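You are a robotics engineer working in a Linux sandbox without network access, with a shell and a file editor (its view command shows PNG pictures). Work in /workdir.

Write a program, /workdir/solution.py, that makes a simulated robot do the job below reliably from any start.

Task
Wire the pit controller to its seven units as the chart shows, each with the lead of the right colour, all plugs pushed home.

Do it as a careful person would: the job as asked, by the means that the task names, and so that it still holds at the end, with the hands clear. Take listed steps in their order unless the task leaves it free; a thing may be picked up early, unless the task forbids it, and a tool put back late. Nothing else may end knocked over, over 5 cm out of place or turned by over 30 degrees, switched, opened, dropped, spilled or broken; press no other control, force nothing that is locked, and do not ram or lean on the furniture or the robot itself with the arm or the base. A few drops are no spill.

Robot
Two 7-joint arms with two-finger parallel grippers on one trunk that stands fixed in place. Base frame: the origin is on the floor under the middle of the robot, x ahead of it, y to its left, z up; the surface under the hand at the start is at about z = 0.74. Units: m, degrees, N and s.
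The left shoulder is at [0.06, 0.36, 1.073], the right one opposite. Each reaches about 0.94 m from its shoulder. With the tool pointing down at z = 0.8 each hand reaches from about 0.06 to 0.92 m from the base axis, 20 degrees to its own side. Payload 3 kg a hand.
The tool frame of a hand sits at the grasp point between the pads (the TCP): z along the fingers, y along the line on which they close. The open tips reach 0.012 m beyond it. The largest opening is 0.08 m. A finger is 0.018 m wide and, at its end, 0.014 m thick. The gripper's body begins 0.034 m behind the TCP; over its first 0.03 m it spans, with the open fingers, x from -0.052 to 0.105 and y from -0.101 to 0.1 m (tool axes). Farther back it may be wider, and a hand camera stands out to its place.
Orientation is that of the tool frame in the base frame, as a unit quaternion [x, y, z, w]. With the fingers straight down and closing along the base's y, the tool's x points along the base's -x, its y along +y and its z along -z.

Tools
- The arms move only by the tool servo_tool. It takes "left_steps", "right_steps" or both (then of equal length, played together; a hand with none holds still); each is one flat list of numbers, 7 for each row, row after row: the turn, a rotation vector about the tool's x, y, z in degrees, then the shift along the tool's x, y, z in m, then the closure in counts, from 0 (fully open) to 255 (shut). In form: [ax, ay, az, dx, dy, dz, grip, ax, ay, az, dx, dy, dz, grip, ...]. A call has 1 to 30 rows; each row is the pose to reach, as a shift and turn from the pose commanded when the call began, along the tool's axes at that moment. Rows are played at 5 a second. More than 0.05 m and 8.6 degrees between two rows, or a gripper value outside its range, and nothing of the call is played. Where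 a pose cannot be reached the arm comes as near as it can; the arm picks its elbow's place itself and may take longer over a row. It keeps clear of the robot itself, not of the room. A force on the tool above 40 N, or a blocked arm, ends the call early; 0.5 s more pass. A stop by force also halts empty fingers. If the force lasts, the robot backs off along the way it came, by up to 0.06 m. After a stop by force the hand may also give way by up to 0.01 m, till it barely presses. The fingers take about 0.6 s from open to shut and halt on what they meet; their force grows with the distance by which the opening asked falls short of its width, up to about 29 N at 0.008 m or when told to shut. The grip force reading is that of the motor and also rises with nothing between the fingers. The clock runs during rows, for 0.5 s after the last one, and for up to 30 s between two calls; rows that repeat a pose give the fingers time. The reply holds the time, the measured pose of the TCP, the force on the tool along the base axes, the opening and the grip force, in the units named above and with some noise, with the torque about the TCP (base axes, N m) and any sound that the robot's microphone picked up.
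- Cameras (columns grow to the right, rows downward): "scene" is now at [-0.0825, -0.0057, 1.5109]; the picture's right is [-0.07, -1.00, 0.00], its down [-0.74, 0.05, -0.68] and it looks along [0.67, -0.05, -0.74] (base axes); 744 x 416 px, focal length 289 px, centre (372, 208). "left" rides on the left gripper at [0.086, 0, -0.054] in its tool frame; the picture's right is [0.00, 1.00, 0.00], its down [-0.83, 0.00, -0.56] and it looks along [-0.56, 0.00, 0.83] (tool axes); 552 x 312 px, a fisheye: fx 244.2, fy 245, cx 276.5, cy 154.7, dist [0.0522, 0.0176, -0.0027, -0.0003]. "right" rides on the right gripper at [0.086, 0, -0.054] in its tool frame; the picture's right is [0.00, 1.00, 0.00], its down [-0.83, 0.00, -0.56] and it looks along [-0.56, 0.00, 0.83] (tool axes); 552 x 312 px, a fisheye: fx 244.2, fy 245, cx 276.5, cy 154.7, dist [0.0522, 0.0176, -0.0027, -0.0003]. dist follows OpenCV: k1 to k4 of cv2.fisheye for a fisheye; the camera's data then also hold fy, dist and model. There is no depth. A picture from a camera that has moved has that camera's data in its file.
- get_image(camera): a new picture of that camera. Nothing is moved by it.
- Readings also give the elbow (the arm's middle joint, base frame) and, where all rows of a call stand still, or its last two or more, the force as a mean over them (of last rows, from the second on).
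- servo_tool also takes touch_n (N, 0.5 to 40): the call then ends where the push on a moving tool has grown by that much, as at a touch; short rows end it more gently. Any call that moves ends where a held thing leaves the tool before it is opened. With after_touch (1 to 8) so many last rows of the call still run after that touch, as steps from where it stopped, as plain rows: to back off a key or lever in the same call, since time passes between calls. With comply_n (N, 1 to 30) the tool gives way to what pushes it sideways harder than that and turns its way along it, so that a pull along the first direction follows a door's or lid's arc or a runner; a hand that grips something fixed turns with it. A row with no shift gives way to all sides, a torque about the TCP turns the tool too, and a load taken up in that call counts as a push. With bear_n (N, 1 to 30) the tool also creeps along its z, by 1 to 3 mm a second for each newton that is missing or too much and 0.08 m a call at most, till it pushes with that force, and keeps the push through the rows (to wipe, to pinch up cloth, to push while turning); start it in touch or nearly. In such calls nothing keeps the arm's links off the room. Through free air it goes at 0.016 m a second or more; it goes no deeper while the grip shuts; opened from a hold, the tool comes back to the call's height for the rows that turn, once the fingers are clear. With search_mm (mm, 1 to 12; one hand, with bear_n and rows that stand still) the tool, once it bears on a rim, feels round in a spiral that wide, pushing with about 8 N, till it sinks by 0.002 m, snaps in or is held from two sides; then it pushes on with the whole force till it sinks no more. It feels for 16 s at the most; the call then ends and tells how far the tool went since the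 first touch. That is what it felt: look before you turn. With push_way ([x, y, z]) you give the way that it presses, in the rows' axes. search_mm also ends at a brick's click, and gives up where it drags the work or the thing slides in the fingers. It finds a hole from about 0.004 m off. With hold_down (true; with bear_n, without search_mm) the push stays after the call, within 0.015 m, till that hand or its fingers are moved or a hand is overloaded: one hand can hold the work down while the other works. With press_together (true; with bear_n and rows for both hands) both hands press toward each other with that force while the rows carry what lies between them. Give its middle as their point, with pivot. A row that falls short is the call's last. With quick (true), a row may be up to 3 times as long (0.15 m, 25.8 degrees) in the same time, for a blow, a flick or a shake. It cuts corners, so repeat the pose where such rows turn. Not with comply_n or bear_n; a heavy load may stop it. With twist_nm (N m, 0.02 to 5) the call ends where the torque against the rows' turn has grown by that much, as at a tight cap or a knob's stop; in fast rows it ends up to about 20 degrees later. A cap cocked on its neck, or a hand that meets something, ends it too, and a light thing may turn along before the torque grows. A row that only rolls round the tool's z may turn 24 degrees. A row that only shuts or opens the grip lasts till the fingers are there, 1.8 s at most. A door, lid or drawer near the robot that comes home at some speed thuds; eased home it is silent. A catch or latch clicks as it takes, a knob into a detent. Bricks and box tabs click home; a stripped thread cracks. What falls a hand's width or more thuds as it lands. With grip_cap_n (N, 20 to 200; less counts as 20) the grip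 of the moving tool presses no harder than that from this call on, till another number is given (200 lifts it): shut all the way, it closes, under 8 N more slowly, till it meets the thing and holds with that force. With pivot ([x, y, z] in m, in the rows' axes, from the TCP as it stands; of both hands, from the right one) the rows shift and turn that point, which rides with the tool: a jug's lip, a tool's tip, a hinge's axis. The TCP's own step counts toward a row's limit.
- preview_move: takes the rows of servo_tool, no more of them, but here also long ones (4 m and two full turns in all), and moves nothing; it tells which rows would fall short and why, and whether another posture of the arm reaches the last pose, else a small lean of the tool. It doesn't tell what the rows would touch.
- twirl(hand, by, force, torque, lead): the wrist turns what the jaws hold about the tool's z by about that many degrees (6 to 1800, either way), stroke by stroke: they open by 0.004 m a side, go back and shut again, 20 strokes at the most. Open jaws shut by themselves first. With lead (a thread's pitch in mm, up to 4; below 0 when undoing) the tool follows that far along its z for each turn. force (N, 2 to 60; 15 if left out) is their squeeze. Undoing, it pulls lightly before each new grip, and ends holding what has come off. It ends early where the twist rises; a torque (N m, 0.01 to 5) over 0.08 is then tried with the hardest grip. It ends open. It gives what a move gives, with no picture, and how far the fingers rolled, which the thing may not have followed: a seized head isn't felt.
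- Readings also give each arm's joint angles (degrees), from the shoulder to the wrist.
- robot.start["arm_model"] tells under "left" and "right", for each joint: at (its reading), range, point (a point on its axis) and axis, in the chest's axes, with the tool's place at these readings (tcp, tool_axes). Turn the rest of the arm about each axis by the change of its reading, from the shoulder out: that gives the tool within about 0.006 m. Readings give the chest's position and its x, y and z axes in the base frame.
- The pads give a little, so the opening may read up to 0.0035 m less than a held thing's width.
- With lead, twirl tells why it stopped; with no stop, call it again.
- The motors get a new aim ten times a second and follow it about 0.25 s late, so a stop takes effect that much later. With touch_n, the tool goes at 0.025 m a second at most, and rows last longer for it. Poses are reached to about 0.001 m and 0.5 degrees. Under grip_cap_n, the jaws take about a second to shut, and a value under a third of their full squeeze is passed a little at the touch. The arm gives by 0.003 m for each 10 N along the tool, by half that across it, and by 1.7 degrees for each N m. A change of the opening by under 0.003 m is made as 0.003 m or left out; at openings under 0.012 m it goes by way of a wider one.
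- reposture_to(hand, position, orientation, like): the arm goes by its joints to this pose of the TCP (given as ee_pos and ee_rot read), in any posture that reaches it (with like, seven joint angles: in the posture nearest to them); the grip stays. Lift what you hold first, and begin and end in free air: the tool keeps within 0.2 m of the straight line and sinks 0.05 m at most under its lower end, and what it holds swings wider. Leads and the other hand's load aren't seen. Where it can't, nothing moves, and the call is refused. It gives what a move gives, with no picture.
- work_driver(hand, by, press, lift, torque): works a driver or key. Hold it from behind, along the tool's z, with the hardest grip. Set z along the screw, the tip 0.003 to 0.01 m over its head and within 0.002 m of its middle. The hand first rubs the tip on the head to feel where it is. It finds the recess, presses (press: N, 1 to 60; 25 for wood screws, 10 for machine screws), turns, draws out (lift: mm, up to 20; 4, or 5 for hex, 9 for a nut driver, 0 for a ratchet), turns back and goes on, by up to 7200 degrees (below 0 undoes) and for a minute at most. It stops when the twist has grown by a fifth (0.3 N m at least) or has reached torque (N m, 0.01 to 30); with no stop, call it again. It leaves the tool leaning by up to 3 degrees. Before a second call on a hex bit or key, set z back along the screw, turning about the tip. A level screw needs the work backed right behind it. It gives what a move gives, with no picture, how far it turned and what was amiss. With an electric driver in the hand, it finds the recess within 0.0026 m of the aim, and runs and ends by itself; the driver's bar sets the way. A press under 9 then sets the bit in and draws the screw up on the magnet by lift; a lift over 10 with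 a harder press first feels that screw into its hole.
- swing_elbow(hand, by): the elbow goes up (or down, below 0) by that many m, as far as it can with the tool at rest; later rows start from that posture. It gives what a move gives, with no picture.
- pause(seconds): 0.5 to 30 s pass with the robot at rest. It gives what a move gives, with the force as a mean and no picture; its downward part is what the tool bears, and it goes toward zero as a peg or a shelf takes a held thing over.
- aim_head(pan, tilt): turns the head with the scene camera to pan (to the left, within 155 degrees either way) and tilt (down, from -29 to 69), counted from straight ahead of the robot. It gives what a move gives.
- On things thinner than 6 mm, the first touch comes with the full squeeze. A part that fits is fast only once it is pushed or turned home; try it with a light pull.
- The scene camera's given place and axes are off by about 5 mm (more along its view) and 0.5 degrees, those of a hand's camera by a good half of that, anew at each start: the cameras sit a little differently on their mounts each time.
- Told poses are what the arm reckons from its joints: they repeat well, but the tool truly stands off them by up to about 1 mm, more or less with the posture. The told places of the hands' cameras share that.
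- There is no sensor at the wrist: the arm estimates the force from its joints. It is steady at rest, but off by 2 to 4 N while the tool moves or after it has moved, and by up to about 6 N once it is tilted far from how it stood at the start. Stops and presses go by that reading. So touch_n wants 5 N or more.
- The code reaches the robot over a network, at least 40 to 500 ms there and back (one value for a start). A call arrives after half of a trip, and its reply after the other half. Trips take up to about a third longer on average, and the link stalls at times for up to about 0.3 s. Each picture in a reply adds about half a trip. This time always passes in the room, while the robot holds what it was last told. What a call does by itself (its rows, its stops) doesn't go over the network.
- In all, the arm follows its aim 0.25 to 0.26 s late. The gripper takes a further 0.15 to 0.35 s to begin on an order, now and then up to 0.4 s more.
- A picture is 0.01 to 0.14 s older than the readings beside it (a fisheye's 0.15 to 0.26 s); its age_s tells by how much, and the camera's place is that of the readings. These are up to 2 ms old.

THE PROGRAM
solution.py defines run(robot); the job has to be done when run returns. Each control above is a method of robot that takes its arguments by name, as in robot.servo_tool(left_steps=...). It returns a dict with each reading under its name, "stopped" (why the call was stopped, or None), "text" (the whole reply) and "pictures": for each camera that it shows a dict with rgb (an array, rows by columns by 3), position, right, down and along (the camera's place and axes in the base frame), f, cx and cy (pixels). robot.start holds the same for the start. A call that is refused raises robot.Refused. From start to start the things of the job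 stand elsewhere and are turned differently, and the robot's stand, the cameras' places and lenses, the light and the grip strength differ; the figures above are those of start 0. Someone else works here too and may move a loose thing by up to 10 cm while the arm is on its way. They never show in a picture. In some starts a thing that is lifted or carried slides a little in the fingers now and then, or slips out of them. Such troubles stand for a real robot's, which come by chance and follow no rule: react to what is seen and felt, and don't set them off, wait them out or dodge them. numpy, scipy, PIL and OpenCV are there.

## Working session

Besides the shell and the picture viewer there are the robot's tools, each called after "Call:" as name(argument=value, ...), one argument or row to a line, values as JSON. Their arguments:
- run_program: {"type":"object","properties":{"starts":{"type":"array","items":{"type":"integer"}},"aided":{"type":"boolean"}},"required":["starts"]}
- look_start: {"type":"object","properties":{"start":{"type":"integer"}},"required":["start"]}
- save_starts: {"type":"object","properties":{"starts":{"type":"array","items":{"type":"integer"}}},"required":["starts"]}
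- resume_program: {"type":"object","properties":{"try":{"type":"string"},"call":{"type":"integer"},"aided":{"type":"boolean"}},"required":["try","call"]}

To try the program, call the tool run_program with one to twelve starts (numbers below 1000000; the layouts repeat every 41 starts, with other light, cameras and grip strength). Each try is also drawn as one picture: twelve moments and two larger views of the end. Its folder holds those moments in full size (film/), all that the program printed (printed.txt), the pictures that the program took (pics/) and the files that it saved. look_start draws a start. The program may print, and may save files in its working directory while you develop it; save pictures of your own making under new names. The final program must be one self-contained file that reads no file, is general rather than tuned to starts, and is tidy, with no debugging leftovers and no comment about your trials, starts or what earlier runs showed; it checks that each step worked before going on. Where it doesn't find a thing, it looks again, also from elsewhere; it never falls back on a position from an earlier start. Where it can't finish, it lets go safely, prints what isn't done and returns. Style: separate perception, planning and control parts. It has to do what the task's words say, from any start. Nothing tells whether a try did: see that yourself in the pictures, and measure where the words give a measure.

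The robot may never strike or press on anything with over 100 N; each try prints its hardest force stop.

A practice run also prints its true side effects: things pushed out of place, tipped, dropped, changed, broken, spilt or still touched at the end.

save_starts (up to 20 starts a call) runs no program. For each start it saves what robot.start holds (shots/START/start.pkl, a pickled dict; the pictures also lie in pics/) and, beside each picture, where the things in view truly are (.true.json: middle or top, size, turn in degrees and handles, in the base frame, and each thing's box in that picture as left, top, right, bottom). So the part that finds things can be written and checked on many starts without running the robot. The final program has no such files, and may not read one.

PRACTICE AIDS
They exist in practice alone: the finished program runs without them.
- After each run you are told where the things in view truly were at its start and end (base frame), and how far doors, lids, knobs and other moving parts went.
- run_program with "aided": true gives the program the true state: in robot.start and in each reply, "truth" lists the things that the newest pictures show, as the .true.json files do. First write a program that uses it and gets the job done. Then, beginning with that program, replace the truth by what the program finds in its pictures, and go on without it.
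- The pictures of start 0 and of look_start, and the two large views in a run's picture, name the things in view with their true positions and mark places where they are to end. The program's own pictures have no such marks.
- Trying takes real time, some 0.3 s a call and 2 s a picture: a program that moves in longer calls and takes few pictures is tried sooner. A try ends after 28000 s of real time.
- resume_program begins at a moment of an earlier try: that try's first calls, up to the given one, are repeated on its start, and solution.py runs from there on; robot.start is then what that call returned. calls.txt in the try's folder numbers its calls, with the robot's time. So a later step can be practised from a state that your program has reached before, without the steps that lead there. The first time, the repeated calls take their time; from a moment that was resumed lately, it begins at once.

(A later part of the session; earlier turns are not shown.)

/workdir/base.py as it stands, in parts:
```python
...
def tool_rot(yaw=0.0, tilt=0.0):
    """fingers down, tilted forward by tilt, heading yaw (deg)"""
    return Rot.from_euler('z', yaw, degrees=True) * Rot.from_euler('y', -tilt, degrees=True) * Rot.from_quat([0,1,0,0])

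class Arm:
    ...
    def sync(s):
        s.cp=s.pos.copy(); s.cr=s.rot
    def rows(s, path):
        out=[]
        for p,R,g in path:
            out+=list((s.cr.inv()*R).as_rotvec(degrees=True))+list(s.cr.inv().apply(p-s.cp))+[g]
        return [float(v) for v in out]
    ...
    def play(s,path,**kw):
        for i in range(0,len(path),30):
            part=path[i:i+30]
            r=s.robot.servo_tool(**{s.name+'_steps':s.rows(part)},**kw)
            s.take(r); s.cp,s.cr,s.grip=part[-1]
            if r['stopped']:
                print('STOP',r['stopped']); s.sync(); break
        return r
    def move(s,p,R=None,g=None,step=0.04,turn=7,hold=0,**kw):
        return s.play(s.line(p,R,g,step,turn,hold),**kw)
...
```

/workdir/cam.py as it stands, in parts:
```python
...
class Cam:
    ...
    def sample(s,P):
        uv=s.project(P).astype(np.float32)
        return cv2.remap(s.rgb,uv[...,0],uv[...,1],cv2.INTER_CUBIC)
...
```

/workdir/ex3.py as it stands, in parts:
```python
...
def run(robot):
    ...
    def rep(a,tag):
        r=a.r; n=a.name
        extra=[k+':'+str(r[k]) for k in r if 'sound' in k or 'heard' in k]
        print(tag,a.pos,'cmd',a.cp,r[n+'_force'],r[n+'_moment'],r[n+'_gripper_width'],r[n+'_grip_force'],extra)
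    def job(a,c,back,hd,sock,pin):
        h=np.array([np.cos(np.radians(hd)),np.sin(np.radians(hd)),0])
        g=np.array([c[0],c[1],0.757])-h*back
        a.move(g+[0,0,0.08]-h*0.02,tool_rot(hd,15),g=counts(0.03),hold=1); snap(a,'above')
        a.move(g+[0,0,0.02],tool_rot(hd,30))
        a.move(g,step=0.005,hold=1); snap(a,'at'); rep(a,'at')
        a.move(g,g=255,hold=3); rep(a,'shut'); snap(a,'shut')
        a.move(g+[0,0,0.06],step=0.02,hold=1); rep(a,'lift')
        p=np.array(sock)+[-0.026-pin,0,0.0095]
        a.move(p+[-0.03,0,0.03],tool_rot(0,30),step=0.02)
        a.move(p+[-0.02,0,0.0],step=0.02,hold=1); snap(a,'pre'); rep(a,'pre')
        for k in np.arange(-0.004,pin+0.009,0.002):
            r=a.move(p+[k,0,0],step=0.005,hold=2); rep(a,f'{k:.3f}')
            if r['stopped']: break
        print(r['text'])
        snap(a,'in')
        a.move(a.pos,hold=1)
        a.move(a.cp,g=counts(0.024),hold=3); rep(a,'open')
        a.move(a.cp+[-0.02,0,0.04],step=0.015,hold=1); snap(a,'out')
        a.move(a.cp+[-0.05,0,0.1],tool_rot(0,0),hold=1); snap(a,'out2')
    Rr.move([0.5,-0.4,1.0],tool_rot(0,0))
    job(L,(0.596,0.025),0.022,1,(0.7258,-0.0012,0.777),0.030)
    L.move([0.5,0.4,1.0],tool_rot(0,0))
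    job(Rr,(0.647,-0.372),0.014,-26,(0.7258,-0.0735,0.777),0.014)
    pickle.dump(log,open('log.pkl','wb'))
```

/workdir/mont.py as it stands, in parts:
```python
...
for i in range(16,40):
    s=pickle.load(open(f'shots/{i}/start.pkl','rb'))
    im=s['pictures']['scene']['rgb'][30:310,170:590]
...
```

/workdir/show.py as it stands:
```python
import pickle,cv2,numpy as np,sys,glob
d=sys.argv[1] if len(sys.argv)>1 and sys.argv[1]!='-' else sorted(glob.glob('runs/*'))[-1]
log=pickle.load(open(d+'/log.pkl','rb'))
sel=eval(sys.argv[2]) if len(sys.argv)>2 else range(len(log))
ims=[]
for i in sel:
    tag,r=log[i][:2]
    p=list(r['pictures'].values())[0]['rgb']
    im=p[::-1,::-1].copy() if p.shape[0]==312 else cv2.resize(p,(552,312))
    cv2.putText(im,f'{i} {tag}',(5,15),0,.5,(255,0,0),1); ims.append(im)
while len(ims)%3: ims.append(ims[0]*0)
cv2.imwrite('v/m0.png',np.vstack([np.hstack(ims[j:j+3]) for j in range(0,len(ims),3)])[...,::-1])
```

View /workdir/v/m0.png

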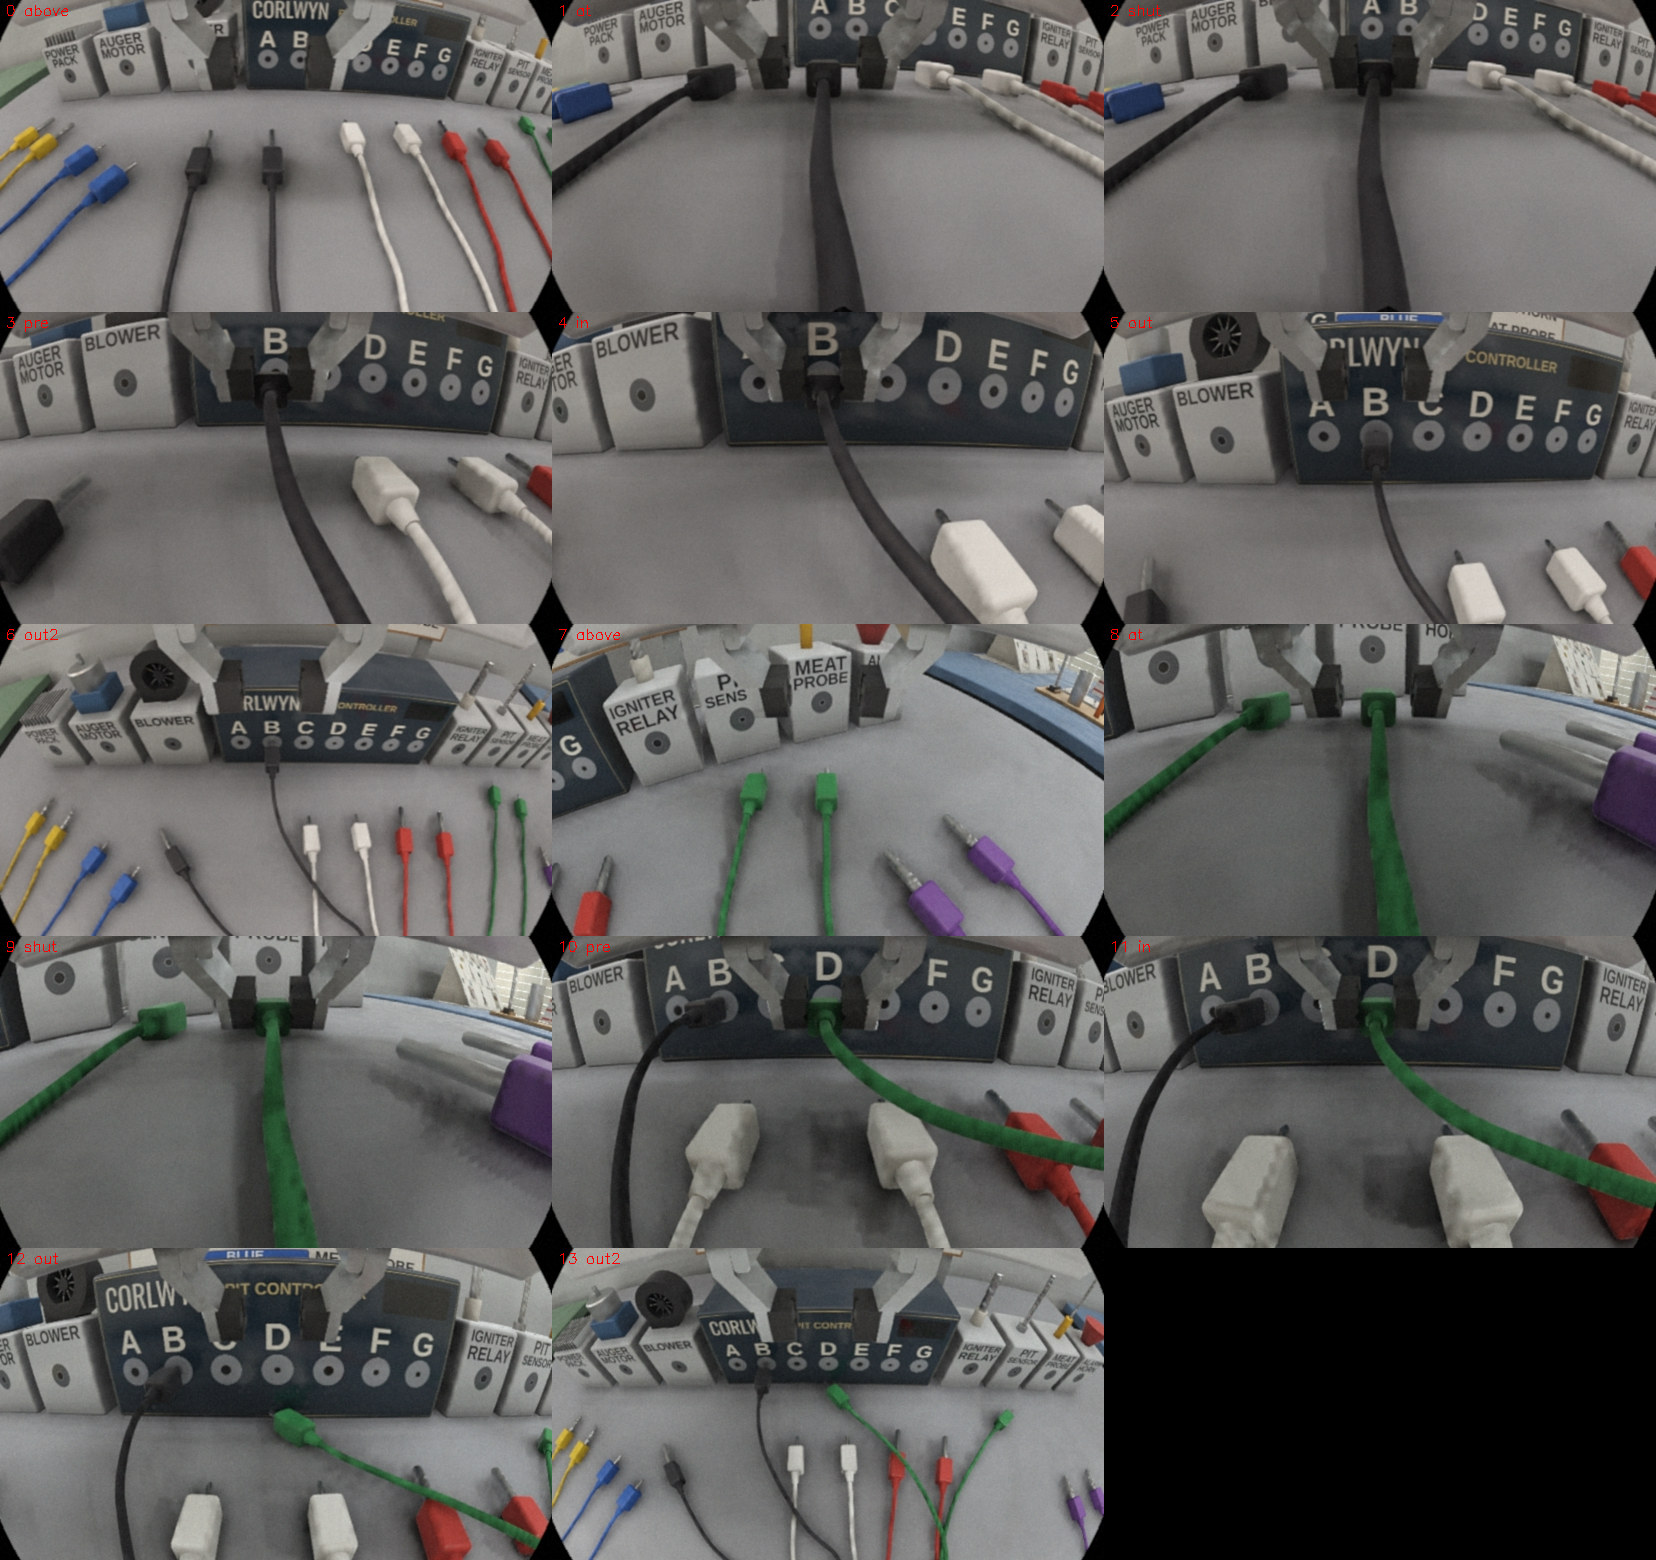

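```bash
cd /workdir && sed -i 's/(0.7258,-0.0012,0.777)/(0.7255,-0.003,0.780)/; s/(0.7258,-0.0735,0.777)/(0.7255,-0.075,0.780)/; s/pin+0.009,0.002/pin+0.016,0.002/; s/        print(r\[.text.\])/        pass/' ex3.py && python3 - <<'E'
s=open('/workdir/ex3.py').read()
s=s.replace("""extra=[k+':'+str(r[k]) for k in r if 'sound' in k or 'heard' in k]""","""extra=[l for l in r['text'].split('\\n') if not l.startswith(('left','right','chest','head','time','stop'))]""")
open('/workdir/ex3.py','w').write(s)
E
cat base.py ex3.py > solution.py
```

```text
(no output)
```

Call:
run_program(
  starts=[0],
  aided=true,
)

```text
start 0: the program ran to its end; ended at 91 s after 80 calls; force stops 1, the hardest at 40 N; side effects: none; picture: runs/007_start0/film.png
truly, at the start (base frame, m): black lead middle [0.461, 0.049, 0.743]; black plug middle [0.595, 0.079, 0.747], turned -89.0 degrees; black plug middle [0.596, 0.025, 0.747], turned -89.0 degrees; red lead middle [0.487, -0.153, 0.743]; red plug middle [0.624, -0.148, 0.747], turned -100.0 degrees; red plug middle [0.615, -0.201, 0.747], turned -100.0 degrees; yellow lead middle [0.498, 0.333, 0.743]; yellow plug middle [0.634, 0.317, 0.747], turned -108.0 degrees; yellow plug middle [0.617, 0.266, 0.747], turned -108.0 degrees; purple lead middle [0.417, -0.419, 0.743]; purple plug middle [0.549, -0.383, 0.747], turned -86.0 degrees; purple plug middle [0.553, -0.437, 0.747], turned -86.0 degrees; green lead middle [0.545, -0.294, 0.743]; green plug middle [0.67, -0.324, 0.747], turned -116.0 degrees; green plug middle [0.647, -0.372, 0.747], turned -116.0 degrees; blue lead middle [0.466, 0.23, 0.743]
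truly, at the end (base frame, m): black lead middle [0.561, -0.02, 0.752]; black plug middle [0.608, 0.104, 0.747], turned -48.0 degrees; black plug middle [0.721, -0.003, 0.78], turned -90.0 degrees; red lead middle [0.489, -0.149, 0.743]; red plug middle [0.624, -0.148, 0.747], turned -100.0 degrees; red plug middle [0.616, -0.201, 0.747], turned -107.0 degrees; yellow lead middle [0.498, 0.333, 0.743]; yellow plug middle [0.634, 0.317, 0.747], turned -108.0 degrees; yellow plug middle [0.617, 0.266, 0.747], turned -108.0 degrees; purple lead middle [0.417, -0.419, 0.743]; purple plug middle [0.549, -0.383, 0.747], turned -86.0 degrees; purple plug middle [0.553, -0.437, 0.747], turned -86.0 degrees; green lead middle [0.593, -0.17, 0.764]; green plug middle [0.669, -0.308, 0.747], turned 70.0 degrees; green plug middle [0.713, -0.075, 0.78], turned -90.0 degrees; blue lead middle [0.466, 0.23, 0.743]
t [ 0.6339 -0.3661  0.8168] cmd [ 0.6344 -0.3659  0.817 ] [-1.1, 1.7, -0.4] [-0.22, -0.26, 0.09] 0.0143 29.1 []
pre [ 0.6656 -0.0747  0.7893] cmd [ 0.6655 -0.075   0.7895] [-2.4, -0.9, 0.8] [-0.05, -0.2, 0.22] 0.0143 29.1 []
-0.004 [ 0.6815 -0.0749  0.7895] cmd [ 0.6815 -0.075   0.7895] [-2.0, 1.1, 0.8] [-0.23, -0.24, 0.05] 0.0143 28.9 []
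-0.002 [ 0.6833 -0.075   0.7895] cmd [ 0.6835 -0.075   0.7895] [-2.5, -0.3, -0.4] [-0.11, -0.32, 0.1] 0.0143 28.8 []
0.000 [ 0.6856 -0.075   0.7896] cmd [ 0.6855 -0.075   0.7895] [-2.9, 0.6, 0.6] [-0.17, -0.27, 0.04] 0.0143 28.9 []
0.002 [ 0.6875 -0.0755  0.7895] cmd [ 0.6875 -0.075   0.7895] [-2.2, -0.8, -0.3] [-0.15, -0.29, 0.09] 0.0139 29.0 []
0.004 [ 0.6886 -0.0754  0.7895] cmd [ 0.6895 -0.075   0.7895] [-4.9, -1.8, 0.1] [-0.2, -0.32, 0.04] 0.0139 29.0 []
0.006 [ 0.6895 -0.0753  0.7894] cmd [ 0.6915 -0.075   0.7895] [-7.2, -2.9, 0.1] [-0.19, -0.37, 0.05] 0.0139 29.0 []
0.008 [ 0.6925 -0.0754  0.7895] cmd [ 0.6935 -0.075   0.7895] [-7.7, -2.6, 1.2] [-0.23, -0.49, 0.0] 0.0139 28.8 []
0.010 [ 0.6933 -0.0754  0.7894] cmd [ 0.6955 -0.075   0.7895] [-10.0, -2.1, 2.1] [-0.26, -0.43, 0.07] 0.0139 28.9 []
0.012 [ 0.6943 -0.0754  0.7895] cmd [ 0.6975 -0.075   0.7895] [-14.5, -5.0, 3.0] [-0.17, -0.37, 0.03] 0.0139 29.1 []
0.014 [ 0.695  -0.0752  0.7894] cmd [ 0.6995 -0.075   0.7895] [-17.1, -4.8, 3.6] [-0.2, -0.38, 0.01] 0.0139 28.8 []
0.016 [ 0.6979 -0.0751  0.7894] cmd [ 0.7015 -0.075   0.7895] [-10.4, -2.5, 3.4] [-0.24, -0.21, -0.01] 0.0139 29.0 ['heard: snap']
0.018 [ 0.6993 -0.0751  0.7897] cmd [ 0.7035 -0.075   0.7895] [-12.9, -2.4, 4.0] [-0.14, -0.1, 0.0] 0.0139 28.8 []
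0.020 [ 0.6994 -0.075   0.7898] cmd [ 0.7055 -0.075   0.7895] [-18.9, -4.5, 5.0] [-0.17, -0.09, -0.08] 0.0139 29.0 []
0.022 [ 0.6995 -0.0748  0.7898] cmd [ 0.7075 -0.075   0.7895] [-24.5, -6.1, 6.3] [-0.16, -0.07, -0.08] 0.0139 28.9 []
0.024 [ 0.6995 -0.0748  0.7898] cmd [ 0.7095 -0.075   0.7895] [-29.4, -5.9, 6.9] [-0.15, -0.07, -0.06] 0.0139 29.2 []
0.026 [ 0.6997 -0.0746  0.7898] cmd [ 0.7115 -0.075   0.7895] [-35.6, -8.4, 8.1] [-0.18, -0.02, -0.07] 0.0139 28.5 []
STOP stopped in row 2 (right hand): the force on the tool passed its limit at 40 N (the readings are from after the stop); the commanded pose is now the measured one
0.028 [ 0.6999 -0.0746  0.7895] cmd [ 0.6999 -0.0746  0.7895] [-4.4, -4.3, 3.3] [-0.03, -0.15, 0.13] 0.0139 29.2 []
open [ 0.6999 -0.0746  0.7895] cmd [ 0.6999 -0.0746  0.7895] [-0.9, -1.9, 1.0] [-0.01, -0.13, 0.18] 0.0242 0.0 []
```

```bash
cd /workdir; d=$(ls -d runs/* | tail -1); head -30 $d/printed.txt | cut -c1-200; python3 show.py - "[3,4,5,10,11,12]"
```

```text
at [0.5738 0.024  0.7575] cmd [0.574  0.0246 0.757 ] [0.8, 1.0, 1.2] [-0.14, -0.08, 0.2] 0.0298 0.1 []
shut [0.5738 0.024  0.7576] cmd [0.574  0.0246 0.757 ] [0.7, 1.1, 1.4] [-0.15, -0.08, 0.19] 0.0139 29.0 []
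lift [0.5737 0.0248 0.8174] cmd [0.574  0.0246 0.817 ] [0.6, -1.2, 0.9] [-0.06, -0.03, 0.14] 0.0139 28.9 []
pre [ 0.6495 -0.0026  0.7896] cmd [ 0.6495 -0.003   0.7895] [0.4, 0.4, 1.8] [-0.24, -0.02, 0.16] 0.0139 28.7 []
-0.004 [ 0.665  -0.0034  0.79  ] cmd [ 0.6655 -0.003   0.7895] [-0.5, 0.3, 1.2] [-0.15, -0.08, 0.01] 0.0139 29.0 []
-0.002 [ 0.6671 -0.0034  0.7894] cmd [ 0.6675 -0.003   0.7895] [-0.2, 0.7, 1.3] [-0.21, -0.09, -0.08] 0.0139 28.8 []
0.000 [ 0.6691 -0.0036  0.7896] cmd [ 0.6695 -0.003   0.7895] [0.3, 0.5, 1.8] [-0.2, 0.02, -0.04] 0.0139 28.8 []
0.002 [ 0.671  -0.0028  0.7898] cmd [ 0.6715 -0.003   0.7895] [0.2, -1.6, 1.0] [-0.03, -0.18, 0.03] 0.0139 28.6 []
0.004 [ 0.673  -0.0033  0.7901] cmd [ 0.6735 -0.003   0.7895] [0.9, -0.8, 1.7] [-0.17, -0.02, -0.07] 0.0139 29.1 []
0.006 [ 0.675  -0.003   0.7899] cmd [ 0.6755 -0.003   0.7895] [-0.3, 0.2, 1.5] [-0.35, 0.01, -0.04] 0.0139 28.9 []
0.008 [ 0.677  -0.0033  0.7899] cmd [ 0.6775 -0.003   0.7895] [-0.2, 0.7, 0.4] [-0.25, 0.02, -0.05] 0.0139 29.3 []
0.010 [ 0.6785 -0.0035  0.7899] cmd [ 0.6795 -0.003   0.7895] [-2.4, 0.3, 0.6] [-0.13, -0.08, 0.07] 0.0139 29.2 []
0.012 [ 0.6796 -0.0033  0.79  ] cmd [ 0.6815 -0.003   0.7895] [-4.1, 0.8, 0.6] [-0.15, -0.09, 0.13] 0.0139 29.5 []
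0.014 [ 0.6824 -0.0035  0.79  ] cmd [ 0.6835 -0.003   0.7895] [-4.4, 1.8, 1.0] [-0.27, -0.31, 0.09] 0.0139 29.0 []
0.016 [ 0.6847 -0.0034  0.7899] cmd [ 0.6855 -0.003   0.7895] [-4.5, 2.3, 2.3] [-0.11, -0.25, 0.01] 0.0139 29.5 []
0.018 [ 0.686  -0.0036  0.7901] cmd [ 0.6875 -0.003   0.7895] [-5.1, 2.0, 0.8] [-0.12, -0.26, 0.12] 0.0139 28.8 []
0.020 [ 0.6867 -0.0036  0.79  ] cmd [ 0.6895 -0.003   0.7895] [-9.1, 3.1, 3.2] [-0.22, -0.28, 0.21] 0.0139 29.0 []
0.022 [ 0.6874 -0.0034  0.7901] cmd [ 0.6915 -0.003   0.7895] [-11.4, 1.6, 2.2] [-0.16, -0.16, 0.26] 0.0139 28.8 []
0.024 [ 0.6883 -0.0036  0.7899] cmd [ 0.6935 -0.003   0.7895] [-14.7, 2.4, 4.0] [-0.17, -0.24, 0.26] 0.0139 28.9 []
0.026 [ 0.6919 -0.0034  0.7899] cmd [ 0.6955 -0.003   0.7895] [-9.8, 1.2, 3.0] [-0.14, -0.24, 0.24] 0.0139 28.8 []
0.028 [ 0.6941 -0.0034  0.7901] cmd [ 0.6975 -0.003   0.7895] [-10.5, 1.4, 2.9] [-0.26, -0.19, 0.24] 0.0139 28.6 []
0.030 [ 0.6952 -0.0033  0.7897] cmd [ 0.6995 -0.003   0.7895] [-10.2, 1.2, 3.5] [-0.24, -0.15, 0.21] 0.0139 29.0 []
0.032 [ 0.6976 -0.0033  0.7899] cmd [ 0.7015 -0.003   0.7895] [-10.2, 1.7, 2.7] [-0.1, -0.19, 0.18] 0.0139 29.0 ['heard: snap']
0.034 [ 0.6988 -0.0034  0.79  ] cmd [ 0.7035 -0.003   0.7895] [-14.4, 2.8, 3.6] [-0.03, -0.18, 0.25] 0.0139 29.8 []
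0.036 [ 0.6989 -0.0035  0.79  ] cmd [ 0.7055 -0.003   0.7895] [-20.1, 4.5, 4.7] [-0.01, -0.18, 0.28] 0.0139 28.8 []
0.038 [ 0.6989 -0.0036  0.7901] cmd [ 0.7075 -0.003   0.7895] [-26.0, 6.0, 5.8] [0.01, -0.17, 0.3] 0.0139 29.4 []
0.040 [ 0.699  -0.0037  0.79  ] cmd [ 0.7095 -0.003   0.7895] [-31.7, 7.0, 6.8] [0.0, -0.11, 0.29] 0.0139 29.4 []
0.042 [ 0.6992 -0.0038  0.7898] cmd [ 0.7115 -0.003   0.7895] [-36.9, 8.1, 7.9] [0.01, -0.01, 0.27] 0.0139 28.8 []
0.044 [ 0.6993 -0.004   0.7897] cmd [ 0.7135 -0.003   0.7895] [-38.0, 7.2, 6.4] [-0.03, 0.04, 0.28] 0.0139 29.3 []
open [ 0.6983 -0.0041  0.7894] cmd [ 0.6993 -0.004   0.7897] [-0.7, -0.3, -0.1] [-0.11, -0.14, 0.13] 0.0242 0.1 []
```

View /workdir/v/m0.png

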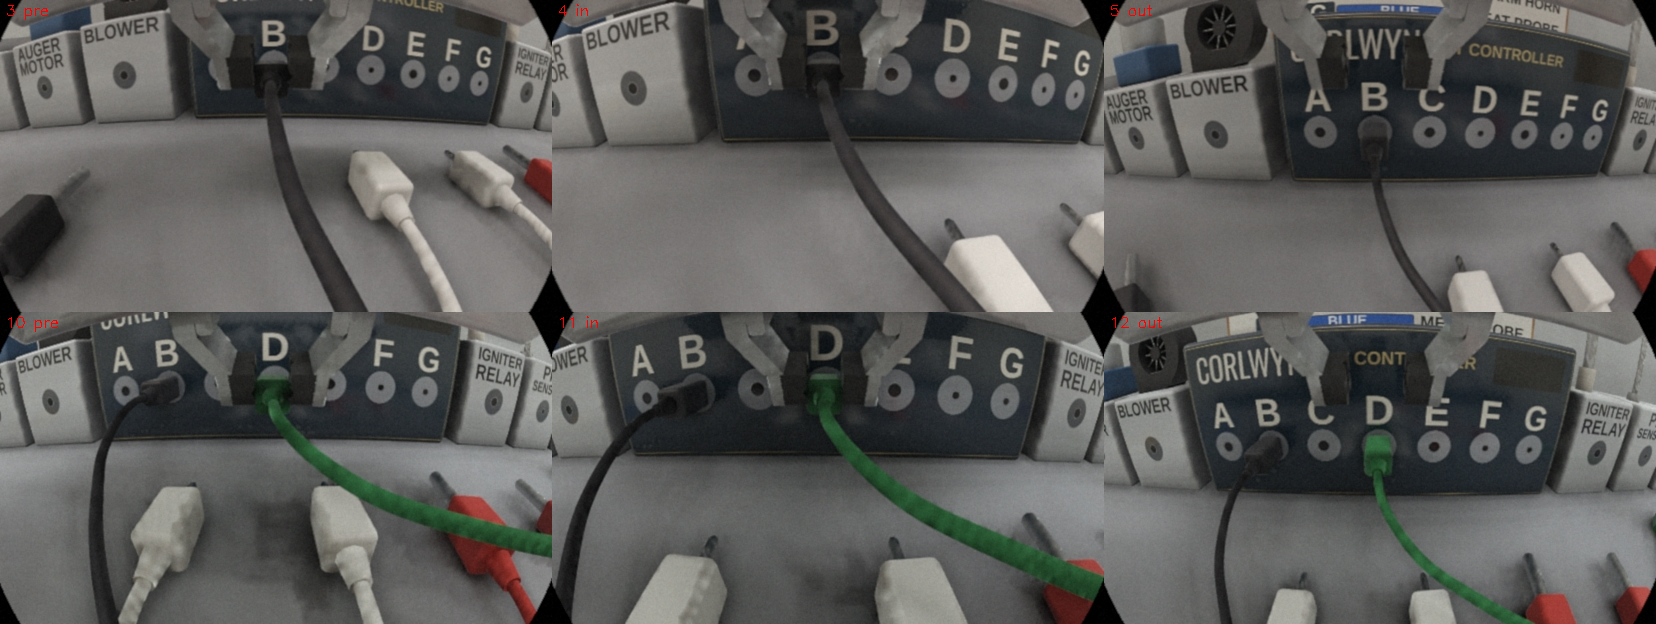

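```bash
cd /workdir && cat > ex4.py <<'E'
def counts(w): return 255*(1-w/0.08)
def run(robot):
    np.set_printoptions(precision=4,suppress=True)
    L=Arm(robot,'left'); Rr=Arm(robot,'right')
    def rep(a,tag):
        r=a.r; n=a.name
        extra=[l for l in r['text'].split('\n') if not l.startswith(('left','right','chest','head','time','stops so'))]
        print(tag,r['time_s'],a.pos,r[n+'_force'],r[n+'_gripper_width'],extra,[k for k in r if not k.startswith(('left','right','chest','head','time','text','stopped','truth','pictures'))])
    def job(a,c,back,hd,sock,pin):
        h=np.array([np.cos(np.radians(hd)),np.sin(np.radians(hd)),0])
        g=np.array([c[0],c[1],0.757])-h*back
        a.move(g+[0,0,0.08]-h*0.02,tool_rot(hd,15),g=counts(0.03),hold=1)
        a.move(g+[0,0,0.02],tool_rot(hd,30))
        a.move(g,step=0.005,hold=1)
        a.move(g,g=255,hold=3)
        a.move(g+[0,0,0.06],step=0.02,hold=1)
        p=np.array(sock)+[-0.026-pin,0,0.0095]
        a.move(p+[-0.03,0,0.03],tool_rot(0,30),step=0.02)
        for off,search in (((1,0),0),((0,1.5),0),((2,0),0),((2,0),6),((0,-3),6),((-3,3),6),((0,0),6),((1,6),10),((0,10),4)):
            q=p+np.array([0,*off])/1000
            a.move(q+[-0.004,0,0],tool_rot(0,30),step=0.01,hold=1)
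            print('---',off,search)
            way=[float(v) for v in a.cr.inv().apply([1,0,0])]
            if search:
                a.move(q+[0.003,0,0],step=0.002,touch_n=5); rep(a,'touch')
                a.play([(a.cp,a.cr,255)]*5,bear_n=24,search_mm=search,push_way=way); rep(a,'search')
            else:
                a.move(q+[pin+0.012,0,0],step=0.002,touch_n=25); rep(a,'push')
            a.sync()
            a.move([q[0]-0.008,a.cp[1],a.cp[2]],step=0.003,hold=1); rep(a,'pulled')
        a.move(p+[-0.01,0,0],tool_rot(0,30),hold=1)
        a.move(p+[pin+0.012,0,0],step=0.002,touch_n=25); rep(a,'push')
        a.move(a.pos,g=counts(0.024),hold=3); rep(a,'open')
        a.move(a.cp+[-0.02,0,0.04],step=0.015,hold=1)
        a.move(a.cp+[-0.05,0,0.1],tool_rot(0,0),hold=1)
    Rr.move([0.5,-0.4,1.0],tool_rot(0,0))
    job(L,(0.596,0.025),0.022,1,(0.725,-0.003,0.780),0.030)
    L.move([0.5,0.4,1.0],tool_rot(0,0))
    job(Rr,(0.647,-0.372),0.014,-26,(0.725,-0.075,0.780),0.014)
    print(robot.preview_move(right_steps=Rr.rows([(np.array([0.6,0.2,0.757]),tool_rot(0,30),0),(np.array([0.7,0.4,0.757]),tool_rot(0,30),0)])))
    print(robot.preview_move(right_steps=Rr.rows([(np.array([0.4,-0.4,0.757]),tool_rot(0,30),0)])))
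E
sed -i "s/print('STOP',r\['stopped'\]); //" base.py; cat base.py ex4.py > solution.py
```

```text
(no output)
```

Call:
run_program(
  starts=[0],
  aided=true,
)

```text
start 0: the program ran to its end; ended at 247 s after 92 calls; force stops 0; side effects: none; picture: runs/008_start0/film.png
truly, at the start (base frame, m): black lead middle [0.461, 0.049, 0.743]; black plug middle [0.595, 0.079, 0.747], turned -89.0 degrees; black plug middle [0.596, 0.025, 0.747], turned -89.0 degrees; red lead middle [0.487, -0.153, 0.743]; red plug middle [0.624, -0.148, 0.747], turned -100.0 degrees; red plug middle [0.615, -0.201, 0.747], turned -100.0 degrees; yellow lead middle [0.498, 0.333, 0.743]; yellow plug middle [0.634, 0.317, 0.747], turned -108.0 degrees; yellow plug middle [0.617, 0.266, 0.747], turned -108.0 degrees; purple lead middle [0.417, -0.419, 0.743]; purple plug middle [0.549, -0.383, 0.747], turned -86.0 degrees; purple plug middle [0.553, -0.437, 0.747], turned -86.0 degrees; green lead middle [0.545, -0.294, 0.743]; green plug middle [0.67, -0.324, 0.747], turned -116.0 degrees; green plug middle [0.647, -0.372, 0.747], turned -116.0 degrees; blue lead middle [0.466, 0.23, 0.743]
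truly, at the end (base frame, m): black lead middle [0.563, -0.011, 0.752]; black plug middle [0.615, 0.116, 0.747], turned -45.0 degrees; black plug middle [0.721, -0.003, 0.78], turned -90.0 degrees; red lead middle [0.488, -0.15, 0.743]; red plug middle [0.624, -0.148, 0.747], turned -100.0 degrees; red plug middle [0.616, -0.201, 0.747], turned -106.0 degrees; yellow lead middle [0.498, 0.333, 0.743]; yellow plug middle [0.634, 0.317, 0.747], turned -108.0 degrees; yellow plug middle [0.617, 0.266, 0.747], turned -108.0 degrees; purple lead middle [0.417, -0.419, 0.743]; purple plug middle [0.549, -0.383, 0.747], turned -86.0 degrees; purple plug middle [0.553, -0.437, 0.747], turned -86.0 degrees; green lead middle [0.593, -0.17, 0.764]; green plug middle [0.67, -0.306, 0.747], turned 75.0 degrees; green plug middle [0.713, -0.075, 0.78], turned -90.0 degrees; blue lead middle [0.466, 0.23, 0.743]
[0.563, -0.011, 0.752], 'corners': [[0.689, -0.003, 0.78], [0.593, 0.094, 0.747], [0.488, -0.049, 0.746], [0.521, -0.079, 0.746]], 'top_z': 0.78}, {'name': 'black plug', 'centre': [0.615, 0.116, 0.747], 'size': [0.015, 0.015, 0.068], 'yaw': -45.0, 'tilt': 90, 'foot_top_z': [0.74, 0.755]}, {'name': 'black plug', 'centre': [0.721, -0.003, 0.78], 'size': [0.015, 0.015, 0.068], 'yaw': -90.0, 'tilt': 90, 'foot_top_z': [0.772, 0.788]}, {'name': 'red lead', 'centre': [0.488, -0.15, 0.743], 'corners': [[0.593, -0.143, 0.747], [0.407, -0.123, 0.742], [0.401, -0.159, 0.742], [0.585, -0.192, 0.748]], 'top_z': 0.748}, {'name': 'red plug', 'centre': [0.624, -0.148, 0.747], 'size': [0.015, 0.015, 0.068], 'yaw': -100.0, 'tilt': 90, 'foot_top_z': [0.74, 0.755]}, {'name': 'red plug', 'centre': [0.616, -0.201, 0.747], 'size': [0.015, 0.015, 0.068], 'yaw': -106.0, 'tilt': 90, 'foot_top_z':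 [0.74, 0.755]}, {'name': 'yellow lead', 'centre': [0.498, 0.333, 0.743], 'corners': [[0.604, 0.327, 0.747], [0.425, 0.378, 0.742], [0.419, 0.332, 0.742], [0.587, 0.275, 0.747]], 'top_z': 0.748}, {'name': 'yellow plug', 'centre': [0.634, 0.317, 0.747], 'size': [0.015, 0.015, 0.068], 'yaw': -108.0, 'tilt': 90, 'foot_top_z': [0.74, 0.755]}, {'name': 'yellow plug', 'centre': [0.617, 0.266, 0.747], 'size': [0.015, 0.015, 0.068], 'yaw': -108.0, 'tilt': 90, 'foot_top_z': [0.74, 0.755]}, {'name': 'purple lead', 'centre': [0.417, -0.419, 0.743], 'corners': [[0.521, -0.439, 0.747], [0.517, -0.385, 0.747], [0.333, -0.404, 0.74], [0.344, -0.449, 0.74]], 'top_z': 0.748}, {'name': 'purple plug', 'centre': [0.549, -0.383, 0.747], 'size': [0.015, 0.015, 0.068], 'yaw': -86.0, 'tilt': 90, 'foot_top_z': [0.74, 0.755]}, {'name': 'purple plug', 'centre': [0.553, -0.437, 0.747], 'size': [0.015, 0.015, 0.068], 'yaw': -86.0, 'tilt': 90, 'foot_top_z': [0.74, 0.755]}, {'name': 'green lead', 'centre': [0.593, -0.17, 0.764], 'corners': [[0.689, -0.075, 0.78], [0.516, -0.17, 0.776], [0.516, -0.171, 0.766], [0.656, -0.287, 0.748]], 'top_z': 0.797}, {'name': 'green plug', 'centre': [0.67, -0.306, 0.747], 'size': [0.015, 0.015, 0.052], 'yaw': 75.0, 'tilt': 90, 'foot_top_z': [0.74, 0.755]}, {'name': 'green plug', 'centre': [0.713, -0.075, 0.78], 'size': [0.015, 0.015, 0.052], 'yaw': -90.0, 'tilt': 90, 'foot_top_z': [0.772, 0.788]}, {'name': 'blue lead', 'centre': [0.466, 0.23, 0.743], 'corners': [[0.568, 0.206, 0.747], [0.402, 0.287, 0.742], [0.384, 0.252, 0.742], [0.543, 0.158, 0.747]], 'top_z': 0.748}], 'pictures': {}}
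```

```bash
cd /workdir; d=$(ls -d runs/* | tail -1); sed -e "s/the force on the tool changed by as much as was asked; the commanded pose now lies on the row's line, as far along as the tool got/TOUCH/; s/(left hand)//; s/(right hand)//" $d/printed.txt | cut -c1-330 | head -66
```

```text
--- (1, 0) 0
push 18.5 [ 0.6983 -0.0031  0.7897] [-1.9, -1.5, 0.6] 0.0139 ['heard: snap', "stopped in row 23 : TOUCH"] ['heard']
pulled 21.8 [ 0.6612 -0.0028  0.7894] [1.6, 1.2, 0.1] 0.0139 ['heard: pop'] ['heard']
--- (0, 1.5) 0
push 27.9 [ 0.6983 -0.0033  0.7901] [-2.3, -2.2, 1.3] 0.0139 ['heard: snap', "stopped in row 23 : TOUCH"] ['heard']
pulled 31.2 [ 0.662  -0.0016  0.7895] [0.1, 0.4, 2.0] 0.0143 ['heard: pop'] ['heard']
--- (2, 0) 0
push 37.5 [ 0.6984 -0.0028  0.7898] [-1.7, -0.4, 0.2] 0.0139 ['heard: snap', "stopped in row 24 : TOUCH"] ['heard']
pulled 40.8 [ 0.6616 -0.0027  0.7894] [1.3, -1.5, 1.2] 0.0139 ['heard: pop'] ['heard']
--- (2, 0) 6
touch 43.3 [ 0.6699 -0.0016  0.7894] [-1.7, -1.5, 1.0] 0.0139 ["stopped in row 4 : TOUCH"] []
search 48.9 [ 0.6987 -0.0035  0.79  ] [-3.1, -0.7, 2.7] 0.0139 ['the left tool went since the first touch: [0.0186, -0.001, 0.0004]', 'heard: snap', 'stopped in row 5 : it sank and bears again, or is held from two sides; the commanded pose is now the measured one'] ['the left tool went since the first touch', 'heard']
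pulled 52.3 [ 0.6614 -0.0035  0.7899] [2.0, 1.3, 0.6] 0.0139 ['heard: pop'] ['heard']
--- (0, -3) 6
touch 54.7 [ 0.6688 -0.0031  0.7862] [-0.2, 1.3, 0.8] 0.0139 ["stopped in row 4 : TOUCH"] []
search 60.2 [ 0.6993 -0.0034  0.789 ] [-3.0, 0.8, 3.2] 0.0139 ['the left tool went since the first touch: [0.0304, 0.0, 0.0027]', 'heard: snap', 'stopped in row 5 : it sank and bears again, or is held from two sides; the commanded pose is now the measured one'] ['the left tool went since the first touch', 'heard']
pulled 63.6 [ 0.6613 -0.0032  0.7888] [0.5, -0.5, 0.4] 0.0139 ['heard: pop'] ['heard']
--- (-3, 3) 6
touch 66.1 [ 0.6691 -0.0062  0.7915] [-0.5, -0.5, 2.0] 0.0139 ["stopped in row 4 : TOUCH"] []
search 73.8 [ 0.6996 -0.0034  0.7892] [-2.0, -0.8, -0.7] 0.0139 ['the left tool went since the first touch: [0.0306, 0.0028, -0.0024]', 'heard: snap', 'stopped in row 5 : it sank and bears again, or is held from two sides; the commanded pose is now the measured one'] ['the left tool went since the first touch', 'heard']
pulled 77.1 [ 0.6618 -0.0033  0.7884] [0.9, 0.7, 1.5] 0.0139 ['heard: pop'] ['heard']
--- (0, 0) 6
touch 79.4 [ 0.6712 -0.0034  0.7883] [-4.1, -0.3, -0.5] 0.0139 [] []
search 85.0 [ 0.6994 -0.0034  0.7895] [-2.7, -0.2, -1.0] 0.0139 ['the left tool went since the first touch: [0.0186, -0.0003, 0.0009]', 'heard: snap', 'stopped in row 5 : it sank and bears again, or is held from two sides; the commanded pose is now the measured one'] ['the left tool went since the first touch', 'heard']
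pulled 88.4 [ 0.6619 -0.0033  0.7896] [0.6, 1.3, 0.4] 0.0139 ['heard: pop'] ['heard']
--- (1, 6) 10
touch 90.8 [ 0.6694 -0.0028  0.7957] [-1.0, 0.0, 1.1] 0.0139 ["stopped in row 4 : TOUCH"] []
search 98.9 [ 0.6997 -0.0032  0.79  ] [-2.8, 0.1, -1.1] 0.0139 ['the left tool went since the first touch: [0.0301, -0.0004, -0.0054]', 'heard: snap', 'stopped in row 5 : it sank and bears again, or is held from two sides; the commanded pose is now the measured one'] ['the left tool went since the first touch', 'heard']
pulled 102.2 [ 0.6618 -0.003   0.7897] [1.1, -0.8, 1.0] 0.0139 ['heard: pop'] ['heard']
--- (0, 10) 4
touch 104.9 [ 0.6698 -0.004   0.7993] [-1.7, 1.0, 0.5] 0.0139 ["stopped in row 4 : TOUCH"] []
search 122.0 [ 0.67   -0.0038  0.7992] [-5.5, -2.1, 2.3] 0.0139 ['the left tool went since the first touch: [0.0001, 0.0001, -0.0001]'] ['the left tool went since the first touch']
pulled 123.5 [ 0.6641 -0.0023  0.7985] [1.6, -0.9, 0.9] 0.0139 [] []
push 130.2 [ 0.6997 -0.003   0.7893] [-1.7, -1.9, 4.1] 0.0139 ['heard: snap', "stopped in row 26 : TOUCH"] ['heard']
open 131.9 [ 0.6997 -0.0013  0.7889] [1.2, 0.4, 1.0] 0.0242 [] []
--- (1, 0) 0
push 154.5 [ 0.6988 -0.0748  0.7896] [-4.4, -1.9, 0.6] 0.0139 ['heard: snap', "stopped in row 15 : TOUCH"] ['heard']
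pulled 156.9 [ 0.6777 -0.0735  0.7894] [-0.3, -1.9, 0.3] 0.0139 ['heard: pop'] ['heard']
--- (0, 1.5) 0
push 161.4 [ 0.699  -0.0749  0.7898] [-4.6, 0.4, -2.2] 0.0139 ['heard: snap', "stopped in row 15 : TOUCH"] ['heard']
pulled 163.7 [ 0.6776 -0.0742  0.7911] [-0.7, -2.1, -1.9] 0.0139 ['heard: pop'] ['heard']
--- (2, 0) 0
push 166.7 [ 0.6849 -0.0717  0.7908] [-2.9, -2.1, 0.4] 0.0139 ["stopped in row 8 : TOUCH"] []
pulled 168.1 [ 0.6771 -0.0716  0.7903] [-0.9, -1.3, 0.2] 0.0139 [] []
--- (2, 0) 6
touch 170.3 [ 0.6878 -0.0748  0.7898] [-5.5, -3.1, -0.8] 0.0139 [] []
search 174.1 [ 0.699  -0.075   0.7907] [-5.2, -0.2, -0.6] 0.0139 ['the right tool went since the first touch: [0.0096, -0.0002, 0.0007]', 'heard: snap', 'stopped in row 5 : it sank and bears again, or is held from two sides; the commanded pose is now the measured one'] ['the right tool went since the first touch', 'heard']
pulled 176.5 [ 0.6774 -0.0747  0.7902] [-3.1, -1.6, 0.2] 0.0139 ['heard: pop'] ['heard']
--- (0, -3) 6
touch 178.9 [ 0.6849 -0.0744  0.7859] [-1.1, 0.0, -1.5] 0.0139 ["stopped in row 4 : TOUCH"] []
search 184.2 [ 0.699  -0.0748  0.7902] [-4.9, -0.8, 1.4] 0.0139 ['the right tool went since the first touch: [0.014, -0.0004, 0.0043]', 'heard: snap', 'stopped in row 5 : it sank and bears again, or is held from two sides; the commanded pose is now the measured one'] ['the right tool went since the first touch', 'heard']
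pulled 186.6 [ 0.6775 -0.0744  0.79  ] [0.7, -1.3, 0.2] 0.0139 ['heard: pop'] ['heard']
--- (-3, 3) 6
touch 189.0 [ 0.685  -0.0773  0.7916] [-0.7, 1.1, 0.8] 0.0139 ["stopped in row 4 : TOUCH"] []
search 194.0 [ 0.6992 -0.0746  0.791 ] [-4.7, -1.3, -0.4] 0.0139 ['the right tool went since the first touch: [0.0141, 0.0027, -0.0008]', 'heard: snap', 'stopped in row 5 : it sank and bears again, or is held from two sides; the commanded pose is now the measured one'] ['the right tool went since the first touch', 'heard']
pulled 196.4 [ 0.6775 -0.0748  0.7906] [1.2, -1.5, 0.3] 0.0139 ['heard: pop'] ['heard']
--- (0, 0) 6
touch 198.7 [ 0.6878 -0.075   0.7895] [-3.9, -1.5, 0.0] 0.0139 [] []
search 202.2 [ 0.6992 -0.0748  0.7901] [-3.9, -0.1, 0.0] 0.0139 ['the right tool went since the first touch: [0.0099, 0.0002, 0.0006]', 'heard: snap', 'stopped in row 5 : it sank and bears again, or is held from two sides; the commanded pose is now the measured one'] ['the right tool went since the first touch', 'heard']
pulled 204.6 [ 0.6775 -0.0748  0.79  ] [-1.4, 0.0, -1.2] 0.0139 ['heard: pop'] ['heard']
--- (1, 6) 10
touch 207.0 [ 0.6849 -0.074   0.7947] [-4.1, -0.7, 1.2] 0.0139 ["stopped in row 4 : TOUCH"] []
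search 213.4 [ 0.6992 -0.0743  0.79  ] [-6.1, -0.8, 1.0] 0.0139 ['the right tool went since the first touch: [0.0139, -0.0005, -0.0047]', 'heard: snap', 'stopped in row 5 : it sank and bears again, or is held from two sides; the commanded pose is now the measured one'] ['the right tool went since the first touch', 'heard']
pulled 215.8 [ 0.6772 -0.0741  0.7895] [0.5, -1.7, -0.4] 0.0139 ['heard: pop'] ['heard']
--- (0, 10) 4
touch 218.5 [ 0.6851 -0.075   0.7993] [-2.1, -1.3, 1.4] 0.0139 ["stopped in row 4 : TOUCH"] []
```

```bash
cd /workdir && d=$(ls -d runs/* | tail -1); tail -2 $d/printed.txt | sed "s/'truth'.*//" | cut -c1-1200; python3 - <<'E'
import pickle,cv2,numpy as np,json
from cam import *
# table and face in the start pictures: top views
ims=[]
for i in (3,14,21,26,33,38):
    s=pickle.load(open(f'shots/{i}/start.pkl','rb'))
    xs=np.arange(0.85,0.2,-0.0015); ys=np.arange(0.62,-0.62,-0.0015)
    Y,X=np.meshgrid(ys,xs); P=np.stack([X,Y,X*0+.747],-1)
    im=Cam(s['pictures']['scene']).sample(P)
    cv2.putText(im,str(i),(5,25),0,1,(255,0,0),2); ims.append(im)
cv2.imwrite('v/m0.png',np.vstack([np.hstack(ims[j:j+2]) for j in (0,2,4)])[...,::-1])
E
```

```text
{'stopped': None, 'text': 'right hand would fall short: row 2 (row 2: the arm is stretched; short by 0.146 m and 0.0 degrees; no clear posture reaches the last pose from here)', 'right hand would fall short': 'row 2 (row 2: the arm is stretched; short by 0.146 m and 0.0 degrees; no clear posture reaches the last pose from here)', 
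{'stopped': None, 'text': 'every row is in reach', 'every row is in reach': '', 
```

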